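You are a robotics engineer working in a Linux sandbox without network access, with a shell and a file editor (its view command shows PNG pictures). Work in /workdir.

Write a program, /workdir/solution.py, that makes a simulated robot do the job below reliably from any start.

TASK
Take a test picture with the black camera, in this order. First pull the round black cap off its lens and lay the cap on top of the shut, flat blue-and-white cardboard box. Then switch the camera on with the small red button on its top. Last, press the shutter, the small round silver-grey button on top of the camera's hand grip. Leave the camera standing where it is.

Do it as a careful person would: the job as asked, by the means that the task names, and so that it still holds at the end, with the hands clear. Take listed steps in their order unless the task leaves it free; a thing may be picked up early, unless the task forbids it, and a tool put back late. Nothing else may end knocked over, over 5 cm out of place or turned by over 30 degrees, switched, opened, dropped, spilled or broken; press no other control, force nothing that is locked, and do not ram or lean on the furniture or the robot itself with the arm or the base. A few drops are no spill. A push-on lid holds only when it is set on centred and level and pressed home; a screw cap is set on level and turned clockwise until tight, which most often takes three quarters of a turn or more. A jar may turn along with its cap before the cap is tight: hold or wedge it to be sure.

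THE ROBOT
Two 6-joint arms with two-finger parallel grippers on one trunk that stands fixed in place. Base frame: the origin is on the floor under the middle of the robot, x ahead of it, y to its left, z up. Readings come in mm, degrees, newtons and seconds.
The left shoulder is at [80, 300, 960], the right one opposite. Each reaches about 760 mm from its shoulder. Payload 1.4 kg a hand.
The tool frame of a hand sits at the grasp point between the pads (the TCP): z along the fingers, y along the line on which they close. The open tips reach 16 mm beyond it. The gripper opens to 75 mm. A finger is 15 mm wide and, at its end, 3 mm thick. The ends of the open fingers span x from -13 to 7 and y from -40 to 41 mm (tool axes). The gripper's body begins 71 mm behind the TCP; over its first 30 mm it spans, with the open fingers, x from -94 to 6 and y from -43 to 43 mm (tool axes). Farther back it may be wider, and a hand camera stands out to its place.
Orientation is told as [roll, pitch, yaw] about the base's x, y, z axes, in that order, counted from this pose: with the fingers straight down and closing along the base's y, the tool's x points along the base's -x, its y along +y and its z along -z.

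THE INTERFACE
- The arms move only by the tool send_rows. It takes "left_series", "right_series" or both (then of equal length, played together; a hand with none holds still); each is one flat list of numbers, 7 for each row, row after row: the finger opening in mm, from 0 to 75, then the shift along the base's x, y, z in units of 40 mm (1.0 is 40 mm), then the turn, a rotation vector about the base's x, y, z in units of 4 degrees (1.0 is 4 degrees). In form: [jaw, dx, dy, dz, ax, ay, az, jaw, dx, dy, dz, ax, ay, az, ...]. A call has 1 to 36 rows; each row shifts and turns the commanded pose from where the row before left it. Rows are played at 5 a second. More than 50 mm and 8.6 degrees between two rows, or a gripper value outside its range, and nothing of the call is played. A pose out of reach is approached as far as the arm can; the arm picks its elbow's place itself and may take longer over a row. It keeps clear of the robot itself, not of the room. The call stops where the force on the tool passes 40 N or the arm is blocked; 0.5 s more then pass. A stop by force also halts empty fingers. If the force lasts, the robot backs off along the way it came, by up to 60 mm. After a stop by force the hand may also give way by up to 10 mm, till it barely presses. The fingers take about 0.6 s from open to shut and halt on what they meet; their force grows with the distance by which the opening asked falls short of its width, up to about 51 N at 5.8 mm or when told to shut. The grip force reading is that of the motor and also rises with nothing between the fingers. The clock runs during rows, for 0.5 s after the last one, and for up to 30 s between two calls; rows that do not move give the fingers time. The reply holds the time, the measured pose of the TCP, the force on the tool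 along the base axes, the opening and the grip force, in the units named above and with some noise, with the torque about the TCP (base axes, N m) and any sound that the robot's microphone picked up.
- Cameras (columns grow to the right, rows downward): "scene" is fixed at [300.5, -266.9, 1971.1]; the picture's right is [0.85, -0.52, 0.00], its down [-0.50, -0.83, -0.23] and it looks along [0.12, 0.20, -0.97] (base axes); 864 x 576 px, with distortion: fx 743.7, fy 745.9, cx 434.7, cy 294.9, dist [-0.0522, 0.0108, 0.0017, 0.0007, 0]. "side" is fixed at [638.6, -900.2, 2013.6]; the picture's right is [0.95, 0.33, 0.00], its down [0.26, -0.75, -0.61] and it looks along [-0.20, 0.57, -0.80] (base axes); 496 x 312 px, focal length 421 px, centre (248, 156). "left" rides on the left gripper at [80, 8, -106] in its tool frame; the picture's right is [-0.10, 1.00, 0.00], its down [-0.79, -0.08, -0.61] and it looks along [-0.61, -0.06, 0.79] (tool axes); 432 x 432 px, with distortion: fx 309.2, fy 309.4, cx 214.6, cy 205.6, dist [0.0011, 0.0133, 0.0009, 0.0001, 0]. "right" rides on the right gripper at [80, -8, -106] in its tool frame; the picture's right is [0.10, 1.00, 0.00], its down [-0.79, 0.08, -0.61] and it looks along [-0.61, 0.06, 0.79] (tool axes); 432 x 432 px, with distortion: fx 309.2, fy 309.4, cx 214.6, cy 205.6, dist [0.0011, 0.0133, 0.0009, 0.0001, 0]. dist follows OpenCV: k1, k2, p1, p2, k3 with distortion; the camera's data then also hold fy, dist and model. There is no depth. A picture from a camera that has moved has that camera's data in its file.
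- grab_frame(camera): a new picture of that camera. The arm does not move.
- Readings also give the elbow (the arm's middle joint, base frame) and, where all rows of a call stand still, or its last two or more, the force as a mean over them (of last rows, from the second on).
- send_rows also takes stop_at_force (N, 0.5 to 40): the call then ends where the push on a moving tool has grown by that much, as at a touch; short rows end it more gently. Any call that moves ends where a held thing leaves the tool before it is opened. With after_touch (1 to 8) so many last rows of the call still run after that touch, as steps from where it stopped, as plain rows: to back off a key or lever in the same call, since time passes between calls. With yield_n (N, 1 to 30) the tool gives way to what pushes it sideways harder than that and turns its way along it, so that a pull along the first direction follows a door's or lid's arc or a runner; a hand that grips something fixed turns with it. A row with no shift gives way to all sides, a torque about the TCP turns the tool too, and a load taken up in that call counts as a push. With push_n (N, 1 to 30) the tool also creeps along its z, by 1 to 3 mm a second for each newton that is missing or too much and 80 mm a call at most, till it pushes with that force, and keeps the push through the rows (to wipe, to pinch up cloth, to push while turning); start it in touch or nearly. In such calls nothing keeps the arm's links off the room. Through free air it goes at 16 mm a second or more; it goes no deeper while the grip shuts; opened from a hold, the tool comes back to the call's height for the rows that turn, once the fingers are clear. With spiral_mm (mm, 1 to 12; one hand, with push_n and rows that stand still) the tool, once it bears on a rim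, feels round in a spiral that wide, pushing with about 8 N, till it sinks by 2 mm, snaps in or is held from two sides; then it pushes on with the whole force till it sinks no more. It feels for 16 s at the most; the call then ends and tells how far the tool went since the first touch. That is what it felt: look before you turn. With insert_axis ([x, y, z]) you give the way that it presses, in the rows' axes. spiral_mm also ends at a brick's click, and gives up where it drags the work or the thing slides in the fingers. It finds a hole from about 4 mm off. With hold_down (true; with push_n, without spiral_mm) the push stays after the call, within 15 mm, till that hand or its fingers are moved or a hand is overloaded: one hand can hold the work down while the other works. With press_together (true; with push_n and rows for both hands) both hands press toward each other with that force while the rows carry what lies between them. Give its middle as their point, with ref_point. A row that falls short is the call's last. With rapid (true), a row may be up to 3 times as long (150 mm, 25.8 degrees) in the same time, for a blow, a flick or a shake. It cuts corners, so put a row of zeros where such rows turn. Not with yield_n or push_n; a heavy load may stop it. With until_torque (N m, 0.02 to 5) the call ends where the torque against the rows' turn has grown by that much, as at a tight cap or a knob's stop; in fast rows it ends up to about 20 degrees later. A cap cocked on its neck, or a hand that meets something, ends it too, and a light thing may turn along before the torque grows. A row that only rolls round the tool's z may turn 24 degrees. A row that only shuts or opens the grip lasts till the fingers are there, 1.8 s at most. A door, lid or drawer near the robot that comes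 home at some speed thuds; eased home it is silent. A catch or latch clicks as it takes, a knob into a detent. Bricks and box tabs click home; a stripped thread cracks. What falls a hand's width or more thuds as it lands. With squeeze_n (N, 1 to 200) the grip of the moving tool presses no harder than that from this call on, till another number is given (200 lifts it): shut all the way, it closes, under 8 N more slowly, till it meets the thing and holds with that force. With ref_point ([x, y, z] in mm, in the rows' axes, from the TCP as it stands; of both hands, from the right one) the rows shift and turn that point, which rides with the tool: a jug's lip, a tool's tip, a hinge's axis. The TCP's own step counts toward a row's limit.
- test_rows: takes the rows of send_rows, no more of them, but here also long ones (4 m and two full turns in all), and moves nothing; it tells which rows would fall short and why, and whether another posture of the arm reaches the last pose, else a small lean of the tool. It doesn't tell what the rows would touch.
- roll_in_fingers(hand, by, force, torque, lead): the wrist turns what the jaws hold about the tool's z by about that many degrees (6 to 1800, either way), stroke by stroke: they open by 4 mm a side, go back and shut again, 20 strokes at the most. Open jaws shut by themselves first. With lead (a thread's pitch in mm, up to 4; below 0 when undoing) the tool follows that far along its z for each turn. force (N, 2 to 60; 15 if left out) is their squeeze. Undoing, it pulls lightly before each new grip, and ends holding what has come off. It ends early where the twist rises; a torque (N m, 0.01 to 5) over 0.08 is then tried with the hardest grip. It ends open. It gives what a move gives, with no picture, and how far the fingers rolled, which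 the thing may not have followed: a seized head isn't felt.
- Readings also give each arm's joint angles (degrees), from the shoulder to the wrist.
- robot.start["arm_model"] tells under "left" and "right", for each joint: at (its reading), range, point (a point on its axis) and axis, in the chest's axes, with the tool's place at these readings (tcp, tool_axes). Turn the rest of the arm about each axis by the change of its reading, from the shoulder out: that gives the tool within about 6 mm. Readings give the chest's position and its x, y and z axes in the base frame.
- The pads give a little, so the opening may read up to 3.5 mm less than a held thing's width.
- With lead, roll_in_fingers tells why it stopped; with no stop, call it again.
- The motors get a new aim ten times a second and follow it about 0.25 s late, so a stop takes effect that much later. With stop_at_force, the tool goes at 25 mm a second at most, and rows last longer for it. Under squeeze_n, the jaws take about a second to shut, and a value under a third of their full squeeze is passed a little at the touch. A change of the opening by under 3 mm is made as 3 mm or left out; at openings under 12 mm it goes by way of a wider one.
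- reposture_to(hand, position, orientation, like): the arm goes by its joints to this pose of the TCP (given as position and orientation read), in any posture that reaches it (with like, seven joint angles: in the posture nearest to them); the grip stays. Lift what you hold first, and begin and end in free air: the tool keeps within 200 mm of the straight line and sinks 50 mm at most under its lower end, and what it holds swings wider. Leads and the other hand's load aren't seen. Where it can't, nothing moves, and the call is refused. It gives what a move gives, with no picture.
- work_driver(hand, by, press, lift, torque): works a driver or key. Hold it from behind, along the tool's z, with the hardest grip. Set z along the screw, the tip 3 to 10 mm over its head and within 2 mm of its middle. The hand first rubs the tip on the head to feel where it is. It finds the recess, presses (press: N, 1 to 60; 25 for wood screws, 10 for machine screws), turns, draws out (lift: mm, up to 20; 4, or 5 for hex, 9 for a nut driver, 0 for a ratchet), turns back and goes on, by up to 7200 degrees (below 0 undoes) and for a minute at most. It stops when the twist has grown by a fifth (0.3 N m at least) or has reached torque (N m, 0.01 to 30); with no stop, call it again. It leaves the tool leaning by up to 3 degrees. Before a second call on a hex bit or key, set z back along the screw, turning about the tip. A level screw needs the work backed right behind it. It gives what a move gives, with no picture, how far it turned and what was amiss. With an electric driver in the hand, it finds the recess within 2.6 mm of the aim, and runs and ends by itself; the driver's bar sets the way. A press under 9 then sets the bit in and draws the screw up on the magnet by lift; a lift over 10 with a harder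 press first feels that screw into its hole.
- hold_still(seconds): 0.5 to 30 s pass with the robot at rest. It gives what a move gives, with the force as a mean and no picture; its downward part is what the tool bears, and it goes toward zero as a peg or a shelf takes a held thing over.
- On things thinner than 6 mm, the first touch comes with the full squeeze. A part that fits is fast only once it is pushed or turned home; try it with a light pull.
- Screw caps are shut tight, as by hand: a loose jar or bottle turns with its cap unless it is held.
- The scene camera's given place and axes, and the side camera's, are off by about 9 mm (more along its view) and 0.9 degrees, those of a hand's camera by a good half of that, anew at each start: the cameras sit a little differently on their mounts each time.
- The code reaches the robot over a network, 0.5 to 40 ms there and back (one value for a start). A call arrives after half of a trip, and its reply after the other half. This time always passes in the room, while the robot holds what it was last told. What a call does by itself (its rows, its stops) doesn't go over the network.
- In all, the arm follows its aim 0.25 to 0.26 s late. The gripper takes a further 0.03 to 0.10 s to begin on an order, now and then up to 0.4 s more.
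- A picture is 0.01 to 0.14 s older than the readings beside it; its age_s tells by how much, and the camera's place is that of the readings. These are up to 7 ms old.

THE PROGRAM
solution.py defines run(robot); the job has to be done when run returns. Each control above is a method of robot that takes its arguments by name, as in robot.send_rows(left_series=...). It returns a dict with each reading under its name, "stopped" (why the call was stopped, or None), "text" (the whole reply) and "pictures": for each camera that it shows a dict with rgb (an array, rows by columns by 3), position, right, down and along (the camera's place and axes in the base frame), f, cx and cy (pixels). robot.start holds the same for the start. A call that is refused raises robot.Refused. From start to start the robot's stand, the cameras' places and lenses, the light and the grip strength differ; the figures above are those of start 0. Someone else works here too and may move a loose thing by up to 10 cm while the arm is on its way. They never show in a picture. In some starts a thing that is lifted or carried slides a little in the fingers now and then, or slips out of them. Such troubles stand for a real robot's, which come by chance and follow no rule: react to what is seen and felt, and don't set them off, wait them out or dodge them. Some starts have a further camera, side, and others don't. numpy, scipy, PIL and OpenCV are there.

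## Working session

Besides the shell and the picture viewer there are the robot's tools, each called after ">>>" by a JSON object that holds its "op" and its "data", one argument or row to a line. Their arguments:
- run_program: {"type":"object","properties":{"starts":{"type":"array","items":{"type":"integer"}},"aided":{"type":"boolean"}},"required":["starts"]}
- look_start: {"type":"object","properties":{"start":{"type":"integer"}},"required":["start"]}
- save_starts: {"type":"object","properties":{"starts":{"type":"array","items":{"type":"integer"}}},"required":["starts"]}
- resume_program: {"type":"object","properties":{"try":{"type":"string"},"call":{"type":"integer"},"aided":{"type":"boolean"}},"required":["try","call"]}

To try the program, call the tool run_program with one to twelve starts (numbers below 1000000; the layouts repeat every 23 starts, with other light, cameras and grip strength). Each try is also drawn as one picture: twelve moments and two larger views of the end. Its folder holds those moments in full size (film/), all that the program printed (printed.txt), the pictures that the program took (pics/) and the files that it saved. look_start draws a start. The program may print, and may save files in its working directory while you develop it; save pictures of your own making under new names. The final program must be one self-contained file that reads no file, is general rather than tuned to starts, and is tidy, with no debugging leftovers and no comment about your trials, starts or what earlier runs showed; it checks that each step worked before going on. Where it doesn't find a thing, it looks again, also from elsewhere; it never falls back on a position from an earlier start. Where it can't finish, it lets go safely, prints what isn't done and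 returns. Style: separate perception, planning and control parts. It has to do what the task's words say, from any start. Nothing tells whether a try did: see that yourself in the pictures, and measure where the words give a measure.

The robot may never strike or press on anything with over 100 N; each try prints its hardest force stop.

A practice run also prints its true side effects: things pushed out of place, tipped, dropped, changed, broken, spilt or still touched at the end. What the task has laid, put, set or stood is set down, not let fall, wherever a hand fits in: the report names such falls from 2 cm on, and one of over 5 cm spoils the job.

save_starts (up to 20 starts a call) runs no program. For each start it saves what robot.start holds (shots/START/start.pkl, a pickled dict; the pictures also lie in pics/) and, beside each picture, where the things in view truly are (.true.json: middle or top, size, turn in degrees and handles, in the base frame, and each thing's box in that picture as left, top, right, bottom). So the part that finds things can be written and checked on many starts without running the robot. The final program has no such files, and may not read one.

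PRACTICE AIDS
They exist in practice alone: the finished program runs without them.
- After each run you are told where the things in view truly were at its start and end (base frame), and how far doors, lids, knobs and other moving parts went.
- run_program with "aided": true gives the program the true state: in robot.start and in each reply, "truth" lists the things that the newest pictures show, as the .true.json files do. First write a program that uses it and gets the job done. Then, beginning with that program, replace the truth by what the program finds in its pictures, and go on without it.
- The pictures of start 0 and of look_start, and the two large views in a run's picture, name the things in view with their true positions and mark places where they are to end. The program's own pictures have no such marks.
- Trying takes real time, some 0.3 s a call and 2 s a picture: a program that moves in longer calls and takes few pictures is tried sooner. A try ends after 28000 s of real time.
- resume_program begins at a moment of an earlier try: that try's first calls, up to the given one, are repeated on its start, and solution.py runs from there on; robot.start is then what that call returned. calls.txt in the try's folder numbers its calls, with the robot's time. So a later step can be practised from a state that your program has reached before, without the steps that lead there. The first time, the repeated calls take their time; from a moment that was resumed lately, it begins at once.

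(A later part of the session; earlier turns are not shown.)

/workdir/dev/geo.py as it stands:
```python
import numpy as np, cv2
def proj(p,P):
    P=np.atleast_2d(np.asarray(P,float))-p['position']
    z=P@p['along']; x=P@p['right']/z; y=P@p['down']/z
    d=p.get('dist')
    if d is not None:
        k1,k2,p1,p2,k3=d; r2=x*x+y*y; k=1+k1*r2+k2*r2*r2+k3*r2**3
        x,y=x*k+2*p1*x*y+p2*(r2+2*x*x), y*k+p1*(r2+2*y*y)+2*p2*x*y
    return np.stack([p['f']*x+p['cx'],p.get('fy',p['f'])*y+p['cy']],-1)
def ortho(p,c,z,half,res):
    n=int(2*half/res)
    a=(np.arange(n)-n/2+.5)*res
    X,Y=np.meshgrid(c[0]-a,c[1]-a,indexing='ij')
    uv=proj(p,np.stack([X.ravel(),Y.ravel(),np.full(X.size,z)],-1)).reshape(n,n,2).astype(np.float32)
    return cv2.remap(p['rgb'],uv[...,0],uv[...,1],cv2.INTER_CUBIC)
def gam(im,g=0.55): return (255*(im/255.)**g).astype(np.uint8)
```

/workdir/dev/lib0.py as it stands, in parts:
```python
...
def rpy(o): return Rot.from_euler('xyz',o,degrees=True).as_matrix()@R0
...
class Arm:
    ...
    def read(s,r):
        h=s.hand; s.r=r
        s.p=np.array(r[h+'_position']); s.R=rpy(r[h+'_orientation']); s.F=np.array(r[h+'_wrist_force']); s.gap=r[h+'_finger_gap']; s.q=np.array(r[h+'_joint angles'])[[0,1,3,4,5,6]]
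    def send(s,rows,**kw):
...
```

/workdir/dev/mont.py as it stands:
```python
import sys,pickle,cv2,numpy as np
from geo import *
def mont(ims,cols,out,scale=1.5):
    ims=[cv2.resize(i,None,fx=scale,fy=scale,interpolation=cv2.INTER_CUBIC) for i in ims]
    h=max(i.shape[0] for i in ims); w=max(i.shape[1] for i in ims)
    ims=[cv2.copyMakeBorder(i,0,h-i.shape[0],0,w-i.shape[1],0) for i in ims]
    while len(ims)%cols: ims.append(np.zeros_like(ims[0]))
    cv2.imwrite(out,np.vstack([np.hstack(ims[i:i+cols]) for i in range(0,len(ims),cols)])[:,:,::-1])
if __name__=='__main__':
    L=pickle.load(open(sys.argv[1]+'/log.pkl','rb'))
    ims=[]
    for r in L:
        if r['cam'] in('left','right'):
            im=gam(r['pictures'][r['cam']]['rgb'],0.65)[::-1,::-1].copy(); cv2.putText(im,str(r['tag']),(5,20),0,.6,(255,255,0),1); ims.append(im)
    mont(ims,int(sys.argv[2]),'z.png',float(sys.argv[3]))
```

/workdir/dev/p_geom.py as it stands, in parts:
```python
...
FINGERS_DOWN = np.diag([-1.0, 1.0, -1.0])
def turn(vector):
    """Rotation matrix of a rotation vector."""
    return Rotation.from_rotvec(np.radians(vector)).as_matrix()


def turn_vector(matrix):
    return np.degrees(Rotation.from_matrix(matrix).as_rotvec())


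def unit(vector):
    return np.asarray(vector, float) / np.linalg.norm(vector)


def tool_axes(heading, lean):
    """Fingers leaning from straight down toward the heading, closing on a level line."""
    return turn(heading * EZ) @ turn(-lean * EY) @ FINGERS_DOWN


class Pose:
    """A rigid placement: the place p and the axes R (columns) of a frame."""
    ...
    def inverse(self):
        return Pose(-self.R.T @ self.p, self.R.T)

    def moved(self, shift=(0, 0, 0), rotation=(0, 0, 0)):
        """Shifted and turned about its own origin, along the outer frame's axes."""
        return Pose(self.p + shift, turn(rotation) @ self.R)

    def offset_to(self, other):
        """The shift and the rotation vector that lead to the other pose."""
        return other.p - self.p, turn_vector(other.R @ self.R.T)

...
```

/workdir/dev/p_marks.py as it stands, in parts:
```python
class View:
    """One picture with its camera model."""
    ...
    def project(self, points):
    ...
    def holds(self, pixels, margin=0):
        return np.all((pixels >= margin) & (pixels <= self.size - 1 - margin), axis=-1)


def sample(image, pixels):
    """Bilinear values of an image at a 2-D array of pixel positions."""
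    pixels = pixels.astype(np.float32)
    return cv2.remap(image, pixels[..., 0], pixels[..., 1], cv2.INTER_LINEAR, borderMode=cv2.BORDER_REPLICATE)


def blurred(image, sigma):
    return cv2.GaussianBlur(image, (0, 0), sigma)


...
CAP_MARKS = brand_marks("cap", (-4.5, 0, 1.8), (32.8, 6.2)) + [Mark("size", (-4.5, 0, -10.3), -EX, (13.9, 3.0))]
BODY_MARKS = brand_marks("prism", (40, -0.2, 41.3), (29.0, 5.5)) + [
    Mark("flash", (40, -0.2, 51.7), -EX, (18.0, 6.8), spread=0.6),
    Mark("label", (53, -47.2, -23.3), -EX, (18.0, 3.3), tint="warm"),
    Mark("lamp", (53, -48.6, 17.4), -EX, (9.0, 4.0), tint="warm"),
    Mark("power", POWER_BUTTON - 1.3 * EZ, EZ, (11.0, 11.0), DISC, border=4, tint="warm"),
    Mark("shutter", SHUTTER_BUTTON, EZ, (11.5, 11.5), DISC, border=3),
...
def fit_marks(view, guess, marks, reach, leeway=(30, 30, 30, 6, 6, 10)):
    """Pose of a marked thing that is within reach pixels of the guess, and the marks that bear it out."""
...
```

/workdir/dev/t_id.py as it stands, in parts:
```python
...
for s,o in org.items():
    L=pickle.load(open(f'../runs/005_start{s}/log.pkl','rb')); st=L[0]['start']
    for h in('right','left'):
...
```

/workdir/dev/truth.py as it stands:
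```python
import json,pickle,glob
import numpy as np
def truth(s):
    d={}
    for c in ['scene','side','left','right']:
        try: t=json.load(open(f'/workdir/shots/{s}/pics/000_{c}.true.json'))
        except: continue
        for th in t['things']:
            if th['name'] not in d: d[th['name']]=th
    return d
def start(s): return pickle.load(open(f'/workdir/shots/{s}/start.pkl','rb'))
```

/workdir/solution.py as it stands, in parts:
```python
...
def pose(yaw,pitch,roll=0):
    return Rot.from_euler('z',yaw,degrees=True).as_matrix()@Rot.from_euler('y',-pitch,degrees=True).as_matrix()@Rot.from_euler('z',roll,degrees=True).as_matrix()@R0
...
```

View /workdir/dev/z.png

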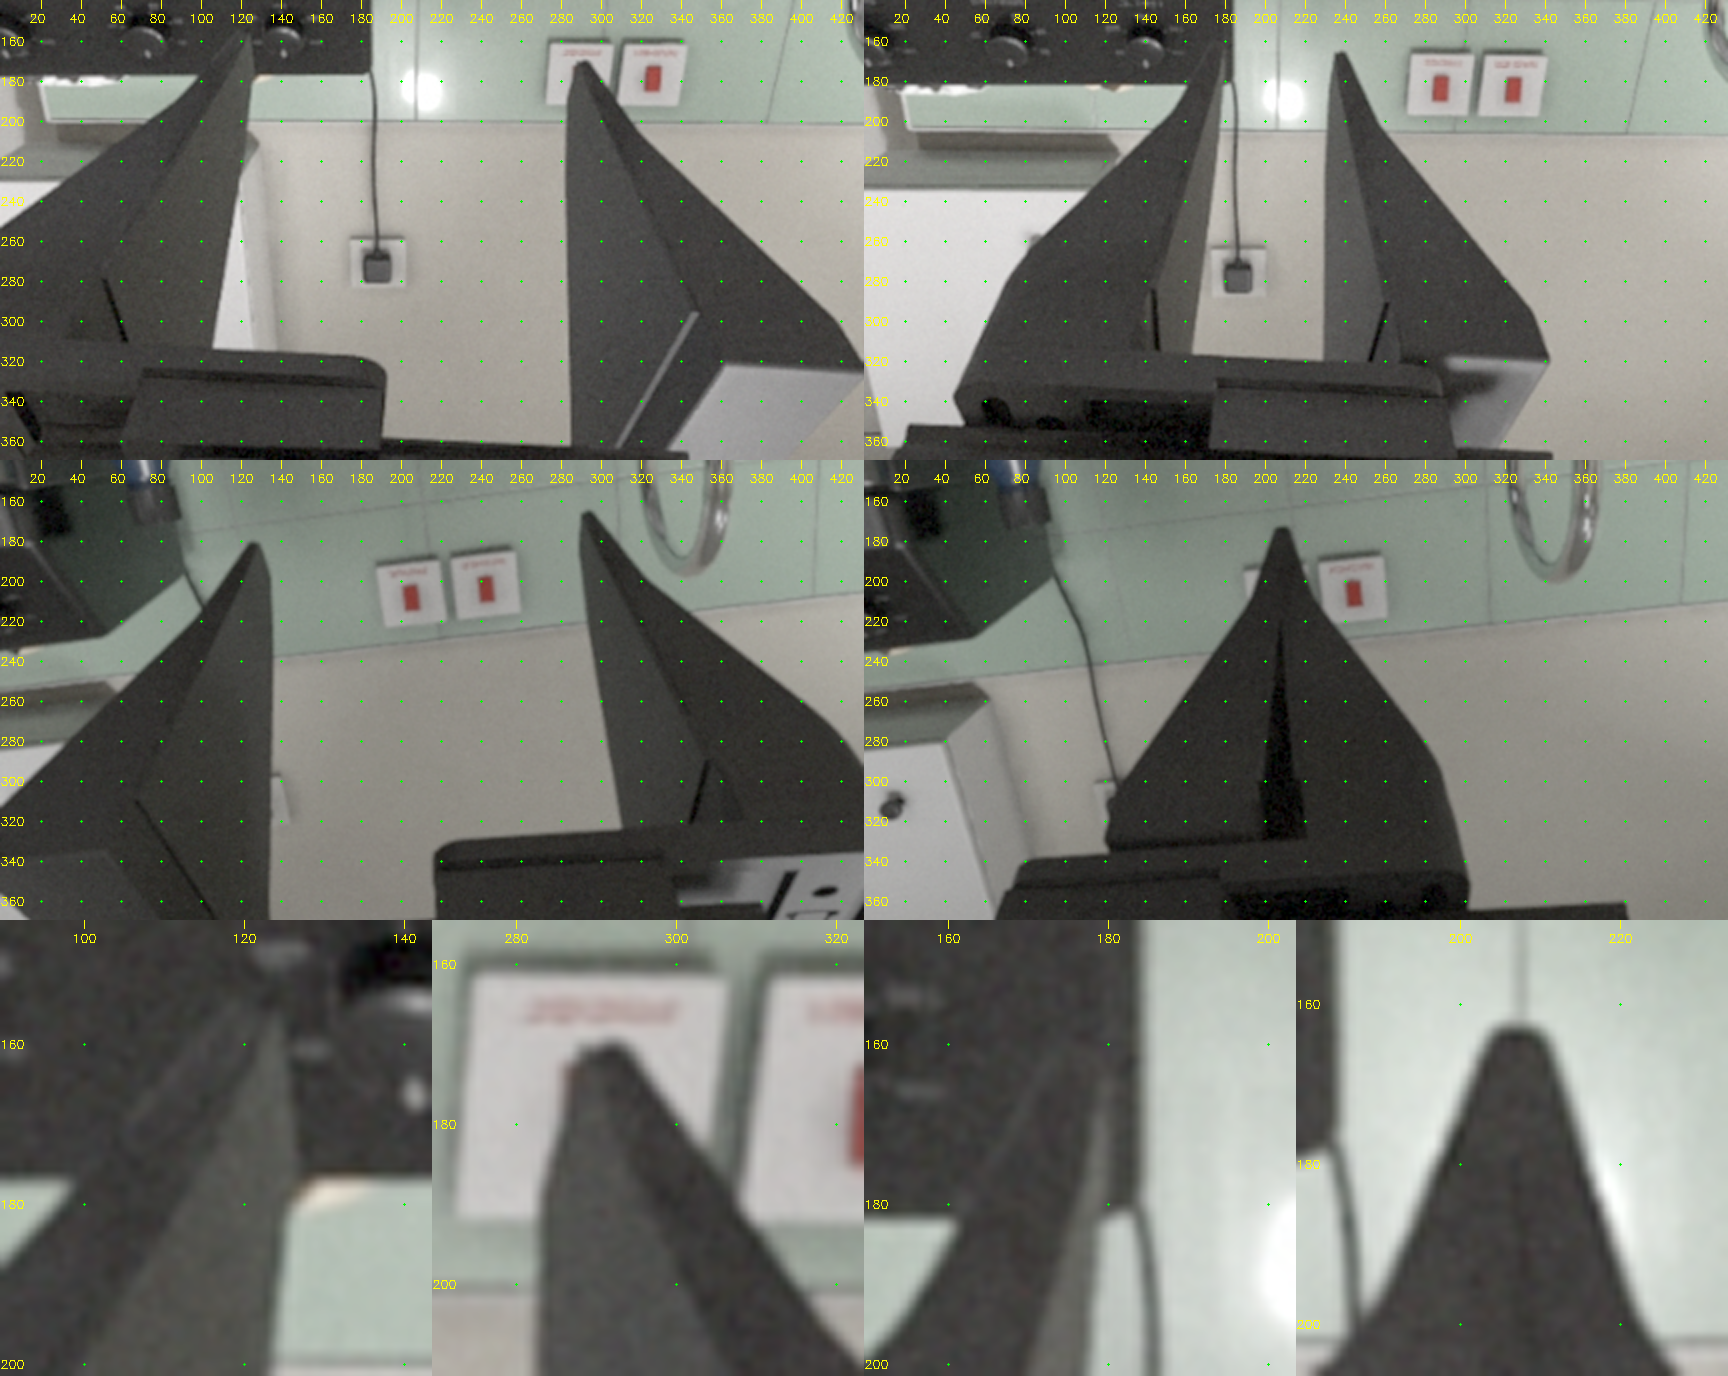

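```bash
cd /workdir/dev; cat > p_fing.py <<'E'
# Outline of the finger on the tool's +y side as its hand camera sees it: up the inner face, over the tip, down the back.
FINGER_OUTLINE = np.array([[-30.0, 0, -15], [-8, 0, 14], [0, 0, 16], [0, 1.7, 16], [6, 5, -2], [6, 22, -45]])
FINGER_POINTS_PER_EDGE = (14, 5, 2, 8, 14)


def finger_edges(gap):
    """Points along both fingers' outlines in the tool frame, and for each a neighbour further along."""
    points, further = [], []
    for start, end, count in zip(FINGER_OUTLINE, FINGER_OUTLINE[1:], FINGER_POINTS_PER_EDGE):
        points.append(start + np.outer((np.arange(count) + 0.5) / count, end - start))
        further.append(points[-1] + 0.1 * unit(end - start))
    points, further = (np.vstack(part) + EY * gap / 2 for part in (points, further))
    mirror = np.array([1, -1, 1])
    return np.vstack([points, further * mirror]), np.vstack([further, points * mirror])


def edge_profiles(view, points, further, reach):
    """Pixels and normals of outline points, and the rise in brightness across the outline within reach pixels."""
    pixels = view.project(points)
    along = view.project(further) - pixels
    normals = np.stack([along[:, 1], -along[:, 0]], axis=1) / np.linalg.norm(along, axis=1, keepdims=True)
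    steps = np.arange(-reach - 0.5, reach + 1, 0.5)
    values = sample(blurred(view.grey, 0.8), pixels[:, None] + normals[:, None] * steps[:, None])
    return pixels, normals, values[:, 2:] - values[:, :-2]


def strongest_edges(rise):
    """For each profile, how high its strongest edge is and how many pixels off the middle."""
    best = np.clip(rise.argmax(axis=1), 1, rise.shape[1] - 2)
    a, b, c = (rise[np.arange(len(rise)), best + k] for k in (-1, 0, 1))
    offset = best + np.clip(0.5 * (a - c) / np.minimum(a - 2 * b + c, -1e-6), -1, 1) - rise.shape[1] // 2
    return b, offset / 2


def fit_fingers(shots):
    """Where the tool truly is in its hand camera's frame, from (view, tool pose as read, gap) of a few pictures.

    Returns the correction for the camera's given pose and the share of the outline that was seen at its place.
    """
    def outlines(x):
        for view, tool, gap in shots:
            seen = tool @ Pose(x[:3], turn(x[3:]))
            yield (view, *map(seen, finger_edges(gap)))

    x = np.zeros(6)
    for span, step, softness in ((12, 2, 3.0), (3, 1, 1.5)):
        line = np.arange(-span, span + 1, step)
        shifts = x[:3] + np.stack(np.meshgrid(line, line, line), axis=-1).reshape(-1, 3)
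        total = 0
        for (view, points, further), (_, tool, _) in zip(outlines(np.zeros(6)), shots):
            _, normals, _ = edge_profiles(view, points, further, 1)
            pixels = view.project(points + (shifts @ tool.R.T)[:, None])
            image = blurred(np.log(view.grey + 20), softness)
            rise = sample(image, pixels + softness * normals) - sample(image, pixels - softness * normals)
            total = total + np.tanh(2 * rise).sum(axis=1)
        x[:3] = shifts[np.argmax(total)]
    for reach in (5, 3, 2):
        edges = []
        for view, points, further in outlines(x):
            pixels, normals, rise = edge_profiles(view, points, further, reach)
            height, offset = strongest_edges(rise)
            edges.append((pixels + normals * offset[:, None], normals, np.clip(height / 10, 0, 1) * view.holds(pixels, 4)))

        def misses(x):
            return np.concatenate([((view.project(points) - pixels) * normals).sum(axis=1)
                                   for (view, points, _), (pixels, normals, _) in zip(outlines(x), edges)])

        weights = np.concatenate([weight for _, _, weight in edges])

        def cost(x):
            miss = misses(x) / 0.5
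            return np.r_[weights * miss / (1 + miss ** 2) ** 0.35, x[:3] / 6, x[3:] / 0.4]

        x = least_squares(cost, x).x
    view, tool, _ = shots[0]
    mount = tool.inverse() @ view.pose
    fix = mount.inverse() @ Pose(x[:3], turn(x[3:])).inverse() @ mount
    return fix, np.mean((np.abs(misses(x)) < 1) & (weights > 0.5))


E
cat > t_fing.py <<'E'
import sys,pickle,time
for f in('p_geom','p_marks','p_fing'): exec(open(f+'.py').read())
from truth import start; from kin import rpy
from mont import mont; from geo import gam
np.set_printoptions(precision=2,suppress=True,linewidth=200)
sets={}
for s in (1,2,3,5):
    L=pickle.load(open(f'../runs/005_start{s}/log.pkl','rb'))
    for h in('right','left'):
        sets[s,h]=[(View(r['pictures'][h]),Pose(*r['state'][h][:2]),r['state'][h][3]) for r in L if r['cam']==h and r['tag'] in('g75','g50','g25')]
for s in range(40):
    st=start(s)
    for h in('right','left'):
        sets.setdefault((s,h),[]).append((View(st['pictures'][h]),Pose(st[h+'_position'],rpy(st[h+'_orientation'])),st[h+'_finger_gap']))
if __name__=='__main__':
  # initial outline by clicks
  sh=sets[2,'right']
  cl=[(0,1,[(284,320),(283,188),(287.5,171),(293,170),(320,206),(418,301)]),(2,1,[None,(231.5,184),(235,166),(239,165.5),(257.5,202),(333,295)]),(2,-1,[None,None,None,None,(155,195),(72,279)]),(0,-1,[None,(126.5,175),None,None,(88,189),None])]
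  def f(x):
    V=x[6:].reshape(6,3); r=[x[:3]/5,x[3:6]/.4,V[:3,1]*10,[V[2,2]-16,V[3,2]-16,V[2,0]-V[3,0],V[4,0]-V[5,0],(V[5,0]-6)/2]]
    for i,sg,pts in cl:
        v,t,g=sh[i]
        for k,p in enumerate(pts):
            if p: r.append(v.project((t@Pose(x[:3],turn(x[3:6])))((V[k]+EY*g/2)*[1,sg,1]))-p)
    return np.concatenate(r)
  s=least_squares(f,np.r_[np.zeros(6),FINGER_OUTLINE.ravel()]); print(s.x[:6],np.abs(s.fun).max()); FINGER_OUTLINE[:]=s.x[6:].reshape(6,3); print(FINGER_OUTLINE)
  v,t,g=sh[0]; print(edge_profiles(v,*map(t@Pose(s.x[:3],turn(s.x[3:6])),finger_edges(g)),1)[2].mean(1))
E
python3 t_fing.py
```

```text
[ 2.96 -3.26  0.6   0.38 -0.09  0.05] 1.2427732674720176
[[-41.17  -0.   -32.21]
 [ -5.47  -0.01  16.32]
 [  4.4   -0.01  15.98]
 [  4.88   2.05  16.04]
 [  5.88   7.04 -12.36]
 [  6.47  23.2  -54.46]]
[28.59 27.95 25.52 25.47 24.85 23.81 23.76 20.99 19.05 20.32 21.38 24.51 22.8  28.35 35.06 35.37 33.23 31.81 30.86 33.69 34.86 23.37 28.66 28.14 11.81 23.06 26.21 27.96 29.3  32.03 31.84 32.29 30.56
 31.11 31.31 29.71 30.75 30.88 29.53 30.36 27.56 28.04 24.54 34.8  39.64 43.34 44.14 47.31 47.44 43.74 31.68 19.04  8.46  9.47 28.26 32.45 29.52 -6.39 -6.61 -6.8  -6.99 -4.92 -4.13 -2.55 -0.64  0.72
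  0.49  1.39  0.67  7.24 34.75 31.48 29.79 29.29 23.3   6.95  5.77  5.34 12.45 11.69 33.55 31.4  29.05  3.45 -0.02 -0.83]
```

```bash
cd /workdir/dev; cat > t_fing2.py <<'E'
exec(open('t_fing.py').read().split("if __name__")[0])
FINGER_OUTLINE[:]=[[-38,0,-28],[-5.5,0,16],[4.5,0,16],[4.5,2,16],[5.9,7,-12.4],[6.4,22,-51.5]]
def xof(fix,sh):
    v,t,_=sh[0]; m=t.inverse()@v.pose; T=(m@fix@m.inverse()).inverse(); return T
for it in range(3):
    T={};share={}
    for k,sh in sets.items():
        fix,share[k]=fit_fingers(sh); T[k]=xof(fix,sh)
    X=np.array([np.r_[t.p,turn_vector(t.R)] for t in T.values()]); S=np.array(list(share.values())); good=S>0.45
    print('share',np.percentile(S,[0,10,50,90]),good.sum(),'mean',X[good].mean(0),'sd',X[good].std(0))
    for h in('left','right'): print(h,X[good&np.array([k[1]==h for k in T])].mean(0))
    keys=[k for k,g in zip(T,good) if g]
    E=[]
    for i,k in enumerate(keys):
        for v,t,g in sets[k]:
            px,n,rise=edge_profiles(v,*map(t@T[k],finger_edges(g)),2); hgt,off=strongest_edges(rise)
            E.append((i,v,t,g,px+n*off[:,None],n,np.clip(hgt/12,0,1)*v.holds(px,4)))
    V0=FINGER_OUTLINE.copy()
    def f(x):
        FINGER_OUTLINE[:]=x[:18].reshape(6,3); Y=x[18:].reshape(-1,6); r=[]
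        for i,v,t,g,px,n,w in E:
            m=((v.project((t@Pose(Y[i,:3],turn(Y[i,3:])))(finger_edges(g)[0]))-px)*n).sum(1)/.4; r.append(w*m/(1+m*m)**.35)
        return np.concatenate(r+[(Y/[4,4,4,.35,.35,.35]).ravel(),(x[:18]-V0.ravel())/2,FINGER_OUTLINE[:3,1]*5])
    n=len(E[0][4]); sp=np.zeros((len(E)*n+6*len(keys)+21,18+6*len(keys)),bool); sp[:,:18]=1
    for j,e in enumerate(E): sp[j*n:(j+1)*n,18+6*e[0]:24+6*e[0]]=1
    sp[len(E)*n:len(E)*n+6*len(keys),18:]=np.eye(6*len(keys))
    x=np.r_[V0.ravel(),X[good].ravel()]
    from scipy.optimize._numdiff import approx_derivative
    import scipy.sparse as ss
    for k in range(6):
        J=approx_derivative(f,x,'2-point',abs_step=1e-4,sparsity=ss.csr_matrix(sp)).toarray(); r=f(x)
        x=x-np.linalg.solve(J.T@J+1e-2*np.eye(len(x)),J.T@r)*.8
    print(np.mean(f(x)**2)); print(FINGER_OUTLINE.round(2).tolist())
for k in list(sets)[:8]:
    print(k,round(share[k],2),T[k].p,turn_vector(T[k].R),[xof(fit_fingers([s])[0],[s])([0,0,16]).round(1) for s in sets[k]])
E
time python3 t_fing2.py
```

```text
share [0.47 0.55 0.73 0.86] 80 mean [ 0.84 -0.37 -0.1   0.02 -0.18 -0.01] sd [5.06 3.24 4.7  0.27 0.29 0.21]
left [ 1.17 -0.4  -0.21  0.09 -0.2  -0.04]
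right [ 0.5  -0.33  0.01 -0.05 -0.16  0.03]
0.32489820856591733
[[-41.0, 1.12, -25.88], [-6.29, -0.12, 14.86], [4.94, 0.27, 15.84], [6.04, 2.63, 15.04], [5.94, 7.56, -12.11], [6.12, 24.05, -52.22]]
share [0.48 0.64 0.84 0.94] 80 mean [-0.11 -0.38  0.11  0.   -0.02 -0.03] sd [5.03 3.27 4.68 0.28 0.27 0.24]
left [ 0.24 -0.48  0.08  0.04 -0.02 -0.03]
right [-0.46 -0.29  0.14 -0.04 -0.03 -0.03]
0.3194648070321705
[[-39.54, 1.25, -23.36], [-6.95, -0.12, 14.52], [4.81, 0.2, 15.7], [5.83, 2.62, 15.33], [5.72, 7.54, -11.92], [5.85, 24.24, -52.26]]
share [0.53 0.66 0.84 0.97] 80 mean [ 0.05 -0.38  0.12  0.01  0.   -0.02] sd [5.07 3.27 4.68 0.28 0.26 0.25]
left [ 0.38 -0.48  0.12  0.05  0.02 -0.  ]
right [-0.29 -0.28  0.12 -0.03 -0.01 -0.04]
0.320391037325111
[[-37.42, 1.12, -20.93], [-7.21, -0.1, 14.36], [4.64, 0.21, 15.82], [5.82, 2.58, 15.26], [5.64, 7.55, -11.92], [5.78, 24.33, -52.5]]
(1, 'right') 0.74 [-5.44  2.46  2.07] [-0.14  0.36 -0.05] [array([-5.4,  2.7, 18.2]), array([-5.2,  2.6, 18.2]), array([-5.8,  2.3, 18.2]), array([-4.5,  2.4, 18.2])]
(1, 'left') 0.78 [ 8.29  8.21 -2.07] [0.56 0.05 0.47] [array([ 8.4,  8.1, 14. ]), array([ 8.6,  7.7, 14.1]), array([ 8.2,  8.2, 14.3]), array([ 7.7,  7.8, 13.5])]
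(2, 'right') 0.67 [ 2.34 -3.7   1.24] [-0.1   0.03 -0.69] [array([ 2.4, -3.4, 17.5]), array([ 2. , -3.7, 18.3]), array([ 1.8, -3.5, 17.8]), array([ 3.2, -3.3, 17.5])]
(2, 'left') 0.97 [-1.9  -2.74  2.02] [ 0.65 -0.11  0.03] [array([-1.7, -3.2, 17.8]), array([-2.1, -3. , 18.6]), array([-1.7, -2.9, 18.2]), array([-1.7, -2.8, 17.3])]
(3, 'right') 0.66 [-5.06  0.74  4.79] [ 0.43 -0.4   0.17] [array([-5.6,  0.4, 21.2]), array([-5. ,  0.5, 20.5]), array([-5. ,  0.6, 20.4]), array([-3.9,  0.7, 21.5])]
(3, 'left') 0.85 [ 0.33 -0.55  4.43] [ 0.02  0.37 -0.15] [array([ 0.5, -0.5, 20.6]), array([ 0.7, -0.5, 20.3]), array([ 0.6, -0.5, 20.1]), array([ 0.1, -0.8, 20.2])]
(5, 'right') 0.87 [-0.11  3.04  1.06] [ 0.25 -0.35 -0.12] [array([-0.2,  3.1, 17.3]), array([-0.2,  3. , 16.9]), array([-0. ,  3. , 16.9]), array([-0. ,  2.6, 16.7])]
(5, 'left') 0.9 [1.39 0.07 1.36] [ 0.57  0.24 -0.24] [array([ 1.5, -0. , 17.4]), array([ 1.6, -0.1, 17.2]), array([ 1.7, -0. , 17.2]), array([ 1.2, -0.4, 17.2])]
real	0m32.195s
user	0m33.101s
sys	0m1.815s
```

```bash
cd /workdir/dev; python3 - <<'E'
s=open('p_fing.py').read()
s=s.replace("np.array([[-30.0, 0, -15], [-8, 0, 14], [0, 0, 16], [0, 1.7, 16], [6, 5, -2], [6, 22, -45]])","np.array([[-37.4, 1.1, -21.0], [-7.2, 0.0, 14.4], [4.7, 0.2, 15.8],\n                           [5.8, 2.6, 15.3], [5.7, 7.5, -12.0], [5.8, 24.3, -52.5]])")
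open('p_fing.py','w').write(s)
E
cat > p_kin.py <<'E'
class Kinematics:
    """An arm's joints as the robot describes them, for telling what is within reach."""

    def __init__(self, start, hand):
        model = start["arm_model"][hand]
        chest = Pose(start["chest position"], np.array(start["chest axes"]).T)
        self.used = [i for i, (low, high) in enumerate(model["range"]) if high > low]
        self.home, self.limits = np.array(model["at"])[self.used], np.array(model["range"])[self.used]
        self.points = chest(np.array(model["point"])[self.used])
        self.axes = np.array([chest.R @ unit(model["axis"][i]) for i in self.used])
        self.tool = chest @ Pose(model["tcp"], Rotation.from_matrix(np.array(model["tool_axes"]).T).as_matrix())

    def forward(self, joints):
        """The tool's pose and its change per degree of each joint."""
        link, points, axes = Pose(), [], []
        for point, axis, R in zip(self.points, self.axes, turn(self.axes * (joints - self.home)[:, None])):
            points.append(link(point))
            axes.append(link.R @ axis)
            link = link @ Pose(point - R @ point, R)
        tool = link @ self.tool
        return tool, np.hstack([np.radians(np.cross(axes, tool.p - np.array(points))), axes]).T

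    def solve(self, goal, joints, margin=2.0):
        """Joint angles near the given ones that reach the goal with the margin to spare, or None."""
        low, high = self.limits[:, 0] + margin, self.limits[:, 1] - margin
        low[2] = max(low[2], ELBOW_LEAST)
        scale = np.array([1, 1, 1, 3, 3, 3])
        for _ in range(25):
            tool, jacobian = self.forward(joints)
            miss = np.concatenate(tool.offset_to(goal)) * scale
            if np.linalg.norm(miss) < 0.3 and np.all((low <= joints) & (joints <= high)):
                return joints
            jacobian = jacobian * scale[:, None]
            step = np.linalg.solve(jacobian.T @ jacobian + 0.02 * np.eye(len(joints)), jacobian.T @ miss)
            joints = np.clip(joints + step * min(1, 20 / (np.abs(step).max() + 1e-9)), low, high)
        return None


ELBOW_LEAST = 22.0

E
cat > d_ctrl.py <<'E'
import pickle
np.set_printoptions(precision=1,suppress=True,linewidth=200)
LOG=[]; NOTES=[]
def note(*a): NOTES.append(' '.join(str(x) for x in a))
def dump():
    pickle.dump(LOG,open('log.pkl','wb')); open('notes.txt','w').write('\n'.join(NOTES)+'\n')
def thing(r,name):
    for x in r['truth']:
        if x['name']==name: return x
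class Arm:
    def __init__(s,robot,hand):
        s.robot=robot; s.hand=hand; s.kin=Kinematics(robot.start,hand); s.read(robot.start); s.jaw=75.; s.fix=Pose()
        s.shots=[(View(robot.start['pictures'][hand]),s.pose,s.gap)]
    def read(s,r):
        h=s.hand; s.r=r
        s.pose=Pose(r[h+'_position'],Rotation.from_euler('xyz',r[h+'_orientation'],degrees=True).as_matrix()@FINGERS_DOWN)
        s.F=np.array(r[h+'_wrist_force']); s.gap=r[h+'_finger_gap']; s.grip=r[h+'_grasp_force']; s.q=np.array(r[h+'_joint angles'])[s.kin.used]
    def rows(s,path,step=25,turn_=6):
        out=[]; a=s.pose; q=s.q
        for b in path:
            d,w=a.offset_to(b); n=int(max(1,np.ceil(np.linalg.norm(d)/step),np.ceil(np.linalg.norm(w)/turn_)))
            out+=[[s.jaw,*(d/n/40),*(w/n/4)]]*n
            for k in range(1,n+1):
                q2=s.kin.solve(a.moved(d*k/n,w*k/n),q)
                if q2 is None: note('UNREACHABLE',b.p,k,n,q)
                else: q=q2
            a=b
        return out
    def go(s,*path,jaw=None,step=25,turn_=6,rest=1,tag='',**kw):
        if jaw is not None: s.jaw=jaw
        rows=s.rows(path,step,turn_)+[[s.jaw,0,0,0,0,0,0]]*rest
        for i in range(0,len(rows),36):
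            r=s.robot.send_rows(**{s.hand+'_series':[float(v) for row in rows[i:i+36] for v in row]},**kw); s.read(r)
        g=path[-1] if path else s.pose
        note(s.hand[0],tag,'t',r['time_s'],'at',s.pose.p,'miss',*s.pose.offset_to(g),'F',s.F,'gap',s.gap,s.grip,'q',s.q.round(),'STOP '+r['stopped'] if r['stopped'] else '',{k:v for k,v in r.items() if 'sound' in k or 'hear' in k or 'micro' in k} or '')
        return r
    def look(s,tag=''):
        r=dict(s.robot.grab_frame(camera=s.hand)); r.update(tag=tag,cam=s.hand,tool=(s.pose.p,s.pose.R),gap=s.gap,fix=(s.fix.p,s.fix.R)); LOG.append(r); s.last=r
        return View(r['pictures'][s.hand],s.fix)
    def calibrate(s):
        s.look('cal'); s.shots.append((View(s.last['pictures'][s.hand]),s.pose,s.gap)); s.fix,share=fit_fingers(s.shots); note('cal',s.fix.p,share)
def scene(robot,tag):
    r=dict(robot.grab_frame(camera='scene')); r.update(tag=tag,cam='scene'); LOG.append(r)
    note('truth',[(t['name'],t['centre'],t.get('yaw'),t.get('tilt'),t.get('now')) for t in r.get('truth',[]) if t['name'] in('lens cap','camera','camera box','camera power button','shutter button')])
    return r
def see(A,guess,marks,reach=60,tag=''):
    v=A.look(tag); pose,found=fit_marks(v,guess,marks,reach)
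    note('  see',tag,pose.p,turn_vector(pose.R),len(found),[m.name for m,_,_ in found])
    return pose
E
cat > e4.py <<'E'
LEAN=70
def run(robot):
  try: run2(robot)
  finally: dump()
def run2(robot):
    cam=Pose(thing(robot.start,'lens cap')['centre']); box=np.array(thing(robot.start,'camera box')['centre'])
    R=Arm(robot,'right'); L=Arm(robot,'left'); M=CAP_MARKS+BODY_MARKS
    Rg=tool_axes(0,LEAN); grasp=Pose(np.array([5,0,0])-Rg@[-1,0,15.5],Rg)
    R.go(Pose([290,-300,1000],tool_axes(0,0)),Pose([330,-250,1090],tool_axes(0,30)),Pose(cam.p+[-70,0,110],tool_axes(0,50)))
    R.go(cam@grasp.moved([-55,0,10])); R.calibrate()
    cam=see(R,cam,M,tag='far')
    R.go(cam@grasp.moved([-35,0,0])); cam=see(R,cam,M,20,tag='mid')
    R.go(cam@grasp.moved([-18,0,0]),step=6); cam=see(R,cam,M,20,tag='near')
    R.go(cam@grasp,step=6); cam=see(R,cam,M,20,tag='at')
    for k in range(4):
        goal=cam@grasp; d,w=R.pose.offset_to(goal); note('  error',d,w)
        if np.linalg.norm(d)<1: break
        R.go(goal.moved([-15,0,0]),goal,step=6); cam=see(R,cam,M,20,tag='at')
    R.go(jaw=0,rest=6,squeeze_n=20,tag='grip'); see(R,cam,M,20,tag='gripped'); scene(robot,'g')
    p0=R.pose
    for k in range(8):
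        r=R.go(R.pose.moved(cam.R@[-4,0,0]),step=2,rest=2,tag='pull'); see(R,cam,BODY_MARKS,20,tag='pull'); note([ (t['name'],t['centre']) for t in r['truth'] if t['name'] in('lens cap','camera','lens focus ring')])
    note(r['text'])
    scene(robot,'pulled')
E
cat p_geom.py p_marks.py p_fing.py p_kin.py d_ctrl.py e4.py > ../solution.py
```

```text
(no output)
```

>>> {"op": "run_program", "data": {
  "starts": [2],
  "aided": true
}}

```text
start 2: the program ran to its end; ended at 27 s after 30 calls; force stops 0; side effects: camera lens is still touched; camera/cap is still touched; picture: runs/006_start2/film.png
truly, at the start (base frame, mm): lens focus ring middle [457.0, -12.0, 937.0], turned to 0.0 degrees (shut 0.0, open 90.0); camera box middle [544.0, -414.0, 918.0], turned -104.0 degrees; camera power button middle [497.0, 42.0, 973.0], slid to -0.0 (shut 0.0, open 2.0); shutter button middle [474.0, 42.0, 973.0], slid to -0.0 (shut 0.0, open 2.0); rinse button middle [377.0, -296.0, 754.0], slid to -0.0 (shut 0.0, open 2.0); start button middle [377.0, -339.0, 756.0], slid to -0.0 (shut 0.0, open 2.0); soak button middle [377.0, -259.0, 754.0], slid to -0.0 (shut 0.0, open 2.0); hot button middle [377.0, -222.0, 754.0], slid to -0.0 (shut 0.0, open 2.0); program dial middle [369.0, -461.0, 771.0], turned to 0.0 degrees (shut 0.0, open 324.0); latte mug middle [471.0, -207.0, 964.0], turned 166.0 degrees; camera box lid middle [544.0, -414.0, 939.0], turned to -0.0 degrees (shut 0.0, open 150.0); tea mug middle [541.0, -152.0, 954.0], turned 167.0 degrees; soap drawer middle [442.0, -46.0, 791.0], slid to 0.0 (shut 0.0, open 190.0); lens cap middle [435.0, -12.0, 937.0], turned -90.0 degrees; mode dial middle [512.0, -54.0, 978.0], turned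 to 0.0 degrees (shut 0.0, open 200.0); camera battery middle [524.0, 39.0, 962.0], turned -90.0 degrees
truly, at the end (base frame, mm): lens focus ring middle [435.0, -14.0, 937.0], turned to -0.0 degrees (shut 0.0, open 90.0); camera box middle [544.0, -414.0, 918.0], turned -104.0 degrees; camera power button middle [476.0, 39.0, 973.0], slid to -0.0 (shut 0.0, open 2.0); shutter button middle [453.0, 40.0, 973.0], slid to -0.0 (shut 0.0, open 2.0); lens cap middle [413.0, -13.0, 937.0], turned -92.0 degrees; camera middle [479.0, -13.0, 948.0], turned -92.0 degrees; mode dial middle [489.0, -57.0, 978.0], turned to 0.0 degrees (shut 0.0, open 200.0); camera battery middle [504.0, 36.0, 962.0], turned -92.0 degrees; soap drawer middle [442.0, -46.0, 791.0], slid to 0.0 (shut 0.0, open 190.0); tea mug middle [541.0, -152.0, 954.0], turned 167.0 degrees; latte mug middle [471.0, -207.0, 964.0], turned 166.0 degrees; tumbler middle [670.0, 60.0, 946.0], turned -90.0 degrees; drink bottle middle [800.0, -122.0, 1018.0], turned -70.0 degrees; camera box lid middle [544.0, -414.0, 939.0], turned to -0.0 degrees (shut 0.0, open 150.0); left fryer drawer middle [728.0, -291.0, 992.0], slid to 0.0 (shut 0.0, open 200.0); cereal bowl middle [840.0, 45.0, 934.0], turned -90.0 degrees
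truly, parts that move: lens focus ring turns from 0 (shut) to 90 (open) degrees: 0 at the start, 0 to 0 on the way, -0 at the end; camera power button slides from 0 (shut) to 2 (open) mm: -0 at the start, -0 to -0 on the way, -0 at the end; shutter button slides from 0 (shut) to 2 (open) mm: -0 at the start, -0 to -0 on the way, -0 at the end; rinse button slides from 0 (shut) to 2 (open) mm: -0 at the start, -0 to -0 on the way, -0 at the end; start button slides from 0 (shut) to 2 (open) mm: -0 at the start, -0 to -0 on the way, -0 at the end; soak button slides from 0 (shut) to 2 (open) mm: -0 at the start, -0 to -0 on the way, -0 at the end; hot button slides from 0 (shut) to 2 (open) mm: -0 at the start, -0 to -0 on the way, -0 at the end; program dial turns from 0 (shut) to 324 (open) degrees: 0 at the start, 0 to 0 on the way, 0 at the end
```

```bash
cd /workdir/dev; grep -v "^left_\|^right_\|^chest" ../runs/006_start2/notes.txt | cut -c1-210 | sed "s/\['cap.*//;s/\['prism.*//;s/\['fl.*//"; python3 -c "
from mont import *
L=pickle.load(open('../runs/006_start2/log.pkl','rb'))
L=[r for r in L if r['cam']=='right']
mont([gam(r['pictures'][r['cam']]['rgb'],.65)[::-1,::-1] for r in [L[1],L[3],L[-10],L[-9]]],4,'z.png',1.1)"
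```

```text
r  t 4.8 at [ 361.3  -17.8 1045.1] miss [3.7 5.8 1.9] [ 0.7 -0.5 -0.4] F [-1.5 -3.3 -2. ] gap 74.9 0.1 q [ 54.   8.  90.  48. 128.  41.]  
r  t 6.3 at [374.1  -5.1 957.5] miss [-4.  -6.9 -6.1] [-1.5  0.5 -0. ] F [0.9 0.9 2.2] gap 74.9 0.1 q [ 60.   8. 125.  -9. 144.  31.]  
cal [3.8 3.5 0.3] 0.7151162790697675
  see far [441.  -18.6 931.9] [-4.7  0.4 -1.2] 8 
r  t 7.8 at [391.8 -19.8 931.6] miss [4.3 2.5 4.9] [ 1.1 -0.2  0. ] F [-2.1 -1.6  1. ] gap 74.9 0.1 q [ 57.  14. 124. -11. 144.  25.]  
  see mid [443.8 -18.1 931.7] [-4.8  0.8 -1.6] 6 
r  t 9.7 at [416.8 -17.2 937.2] miss [-0.9  0.3 -0.8] [-0.2  0.1  0.3] F [-2.5 -2.5  0.1] gap 74.9 0.0 q [ 54.  16. 120. -11. 142.  24.]  
  see near [443.4 -17.9 931.6] [-4.6  0.9 -1.7] 6 
r  t 11.2 at [433.5 -17.1 935.8] miss [ 0.  -0.1  0.3] [ 0.  -0.   0.3] F [-2.6 -3.1  1.3] gap 74.9 0.0 q [ 52.  18. 118. -12. 140.  22.]  
  see at [442.6 -17.3 931.8] [-4.8  0.9 -1.2] 5 
  error [-0.8  0.4  0.5] [-0.1  0.1  0.9]
r grip t 14.3 at [435.5 -15.4 938.1] miss [0. 0. 0.] [0. 0. 0.] F [-0.9 -1.   1.9] gap 58.9 16.4 q [ 52.  18. 118. -13. 140.  22.]  
  see gripped [442.9 -16.3 931.8] [-3.8  0.2 -2.1] 4 
truth [('camera box', [544.0, -414.0, 918.0], -104.0, 0, None), ('camera power button', [497.0, 42.0, 973.0], None, None, -0.0), ('shutter button', [474.0, 43.0, 973.0], None, None, -0.0), ('lens cap', [435.0, 
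r pull t 16.1 at [434.4 -14.5 938.2] miss [-2.9 -0.8 -0. ] [-0.  -0.  -0.2] F [1.3 2.3 2. ] gap 58.9 16.8 q [ 52.  18. 118. -13. 140.  22.]  
  see pull [442.6 -17.3 931.8] [-4.8  0.9 -1.2] 0 []
[('lens focus ring', [457.0, -11.0, 937.0]), ('lens cap', [435.0, -11.0, 937.0]), ('camera', [501.0, -10.0, 948.0])]
r pull t 17.7 at [433.4 -14.2 938.3] miss [-3.  -0.2 -0. ] [-0.   0.2  0.1] F [5.1 3.3 1.1] gap 58.9 15.9 q [ 52.  18. 118. -13. 140.  22.]  
  see pull [442.6 -17.3 931.8] [-4.8  0.9 -1.2] 0 []
[('lens focus ring', [457.0, -11.0, 937.0]), ('lens cap', [435.0, -11.0, 937.0]), ('camera', [500.0, -10.0, 948.0])]
r pull t 19.3 at [429.7 -14.8 938.3] miss [-0.3  0.7  0.1] [0.  0.2 0.3] F [ 4.4  2.7 -0.6] gap 58.9 16.2 q [ 52.  18. 118. -13. 141.  22.]  
  see pull [442.6 -17.3 931.8] [-4.8  0.9 -1.2] 0 []
[('lens focus ring', [453.0, -12.0, 937.0]), ('lens cap', [431.0, -12.0, 937.0]), ('camera', [497.0, -11.0, 948.0])]
r pull t 20.9 at [426.3 -15.2 938.5] miss [-0.6  0.5 -0.1] [-0.   0.2  0.1] F [4.1 2.9 0.1] gap 58.9 16.2 q [ 53.  17. 119. -13. 142.  22.]  
  see pull [442.6 -17.3 931.8] [-4.8  0.9 -1.2] 0 []
[('lens focus ring', [449.0, -13.0, 937.0]), ('lens cap', [428.0, -12.0, 937.0]), ('camera', [493.0, -12.0, 948.0])]
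r pull t 22.5 at [422.2 -15.6 938.5] miss [0.1 0.5 0.1] [0.  0.  0.2] F [ 4.2  1.9 -0.2] gap 58.9 16.7 q [ 53.  17. 120. -13. 142.  23.]  
  see pull [428.3 -18.4 933.6] [-2.4  0.3 -1.2] 2 ['label', 'lamp']
[('lens focus ring', [445.0, -13.0, 937.0]), ('lens cap', [424.0, -13.0, 937.0]), ('camera', [489.0, -12.0, 948.0])]
r pull t 24.1 at [418.5 -15.7 938.5] miss [-0.3  0.2  0.1] [-0.   0.1  0.1] F [ 4.3  2.6 -0.3] gap 58.9 16.4 q [ 54.  16. 120. -13. 143.  23.]  
  see pull [442.6 -17.3 931.8] [-4.8  0.9 -1.2] 0 []
[('lens focus ring', [442.0, -13.0, 937.0]), ('lens cap', [420.0, -13.0, 937.0]), ('camera', [486.0, -12.0, 948.0])]
r pull t 25.8 at [415.8 -15.9 938.5] miss [-1.3  0.3  0.1] [0.  0.1 0.1] F [3.9 2.  0.1] gap 58.9 16.5 q [ 54.  16. 121. -13. 143.  24.]  
  see pull [442.6 -17.3 931.8] [-4.8  0.9 -1.2] 0 []
[('lens focus ring', [439.0, -14.0, 937.0]), ('lens cap', [417.0, -13.0, 937.0]), ('camera', [483.0, -13.0, 948.0])]
r pull t 27.4 at [412.1 -16.  938.8] miss [-0.3  0.2 -0.2] [0. 0. 0.] F [5.1 2.1 0. ] gap 58.9 16.5 q [ 55.  16. 121. -12. 144.  24.]  
  see pull [442.6 -17.3 931.8] [-4.8  0.9 -1.2] 0 []
[('lens focus ring', [435.0, -14.0, 937.0]), ('lens cap', [413.0, -13.0, 937.0]), ('camera', [479.0, -13.0, 948.0])]
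time_s: 27.4
right joints allow a turn about the tool's z of: [90.0, -140.0]
truth [('camera box', [544.0, -414.0, 918.0], -104.0, 0, None), ('camera power button', [476.0, 39.0, 973.0], None, None, -0.0), ('shutter button', [453.0, 40.0, 973.0], None, None, -0.0), ('lens cap', [413.0, 
```

View /workdir/dev/z.png

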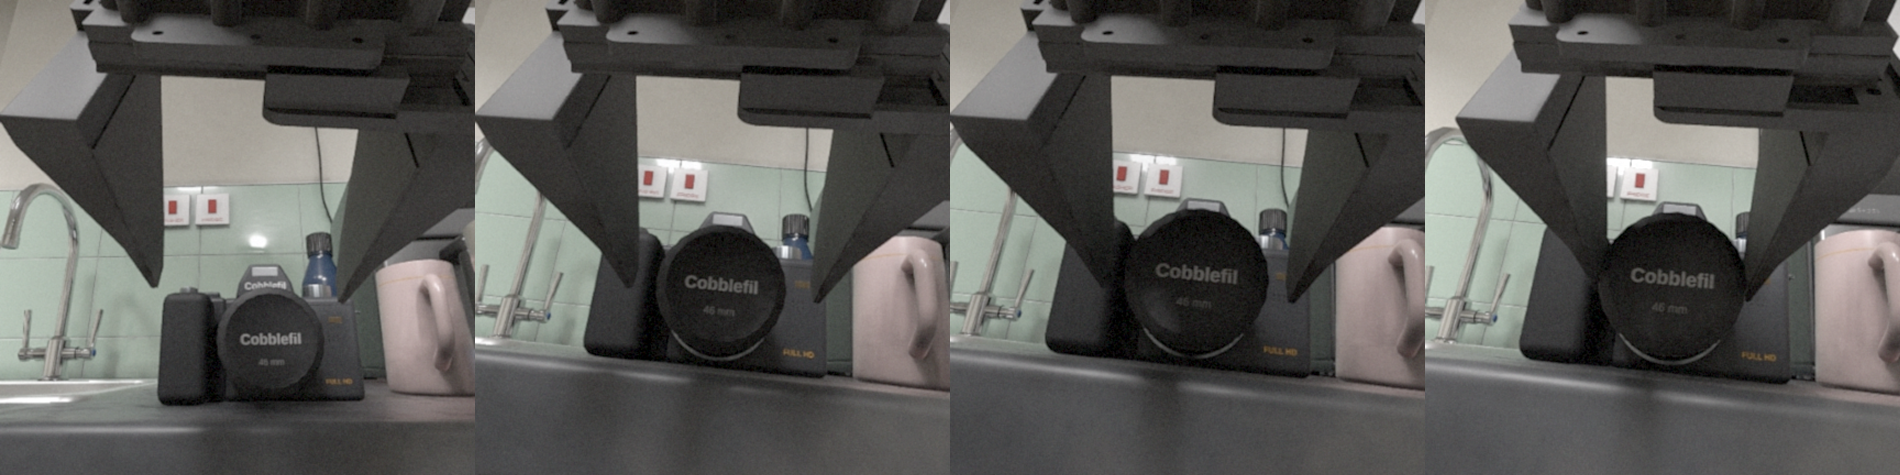

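```bash
cd /workdir/dev; sed -i 's/len(found),\[m.name for m,_,_ in found\])/len(found))/' d_ctrl.py; cat > e5.py <<'E'
LEAN=70
TIP=np.array([5.5,0,15.7])
def run(robot):
  try: run2(robot)
  finally: dump()
def tr(r,*names): note('   ',[(t['name'],t['centre'],t.get('yaw'),t.get('tilt'),t.get('now')) for t in r['truth'] if t['name'] in names])
def run2(robot):
    cam=Pose(thing(robot.start,'lens cap')['centre']); box=np.array(thing(robot.start,'camera box')['centre'])
    R=Arm(robot,'right'); L=Arm(robot,'left'); M=CAP_MARKS+BODY_MARKS
    Rl=tool_axes(-50,42); hold=Pose(np.array([65,0,58])-Rl@TIP,Rl)
    L.go(Pose([290,300,1000],tool_axes(0,0)),Pose([330,250,1090],tool_axes(0,45))); L.calibrate()
    L.go(cam@hold.moved([-40,45,45]),jaw=0); cl=see(L,cam,M,tag='far')
    L.go(cl@hold.moved([0,0,30])); cl=see(L,cl,M,20,tag='mid')
    L.go(cl@hold.moved([0,0,8]),step=6); cl=see(L,cl,M,20,tag='near'); note('  tip',cl.inverse()(L.pose(TIP)))
    r=L.go(L.pose,rest=10,push_n=15,insert_axis=[0,0,-1],hold_down=True,tag='hold'); note(r['text'].split('time_s')[0],r['text'].split('chest axes')[1]); cl=see(L,cl,M,20,tag='held'); note('  tip',cl.inverse()(L.pose(TIP)))
    scene(robot,'held')
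    Rg=tool_axes(0,LEAN); grasp=Pose(np.array([3.5,0,0])-Rg@[-1,0,15.5],Rg)
    R.go(Pose([290,-300,1000],tool_axes(0,0)),Pose([330,-250,1090],tool_axes(0,30)),Pose(cam.p+[-80,-60,90],tool_axes(0,50)))
    R.go(cam@grasp.moved([-55,0,10])); R.calibrate()
    cam=see(R,cam,M,tag='far')
    R.go(cam@grasp.moved([-35,0,0])); cam=see(R,cam,M,20,tag='mid')
    R.go(cam@grasp.moved([-18,0,0]),step=6); cam=see(R,cam,M,20,tag='near')
    R.go(cam@grasp,step=6); cam=see(R,cam,M,20,tag='at')
    for k in range(4):
        goal=cam@grasp; d,w=R.pose.offset_to(goal); note('  error',d,w)
        if np.linalg.norm(d)<1.2: break
        R.go(goal.moved([-15,0,0]),goal,step=6); cam=see(R,cam,M,20,tag='at')
    R.go(jaw=0,rest=6,squeeze_n=25,tag='grip'); see(R,cam,M,20,tag='gripped'); scene(robot,'g')
    for k in range(9):
        r=R.go(R.pose.moved(cam.R@[-4,0,0]),step=2,rest=2,tag='pull'); L.read(r); note('    L',L.pose.p,L.F); tr(R.look('pull') and R.last,'lens cap','camera'); note(r['text'].split('time_s')[0],r['text'].split('chest axes')[1][55:])
    scene(robot,'pulled'); L.look('pulled')
E
cat p_geom.py p_marks.py p_fing.py p_kin.py d_ctrl.py e5.py > ../solution.py
```

```text
(no output)
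```

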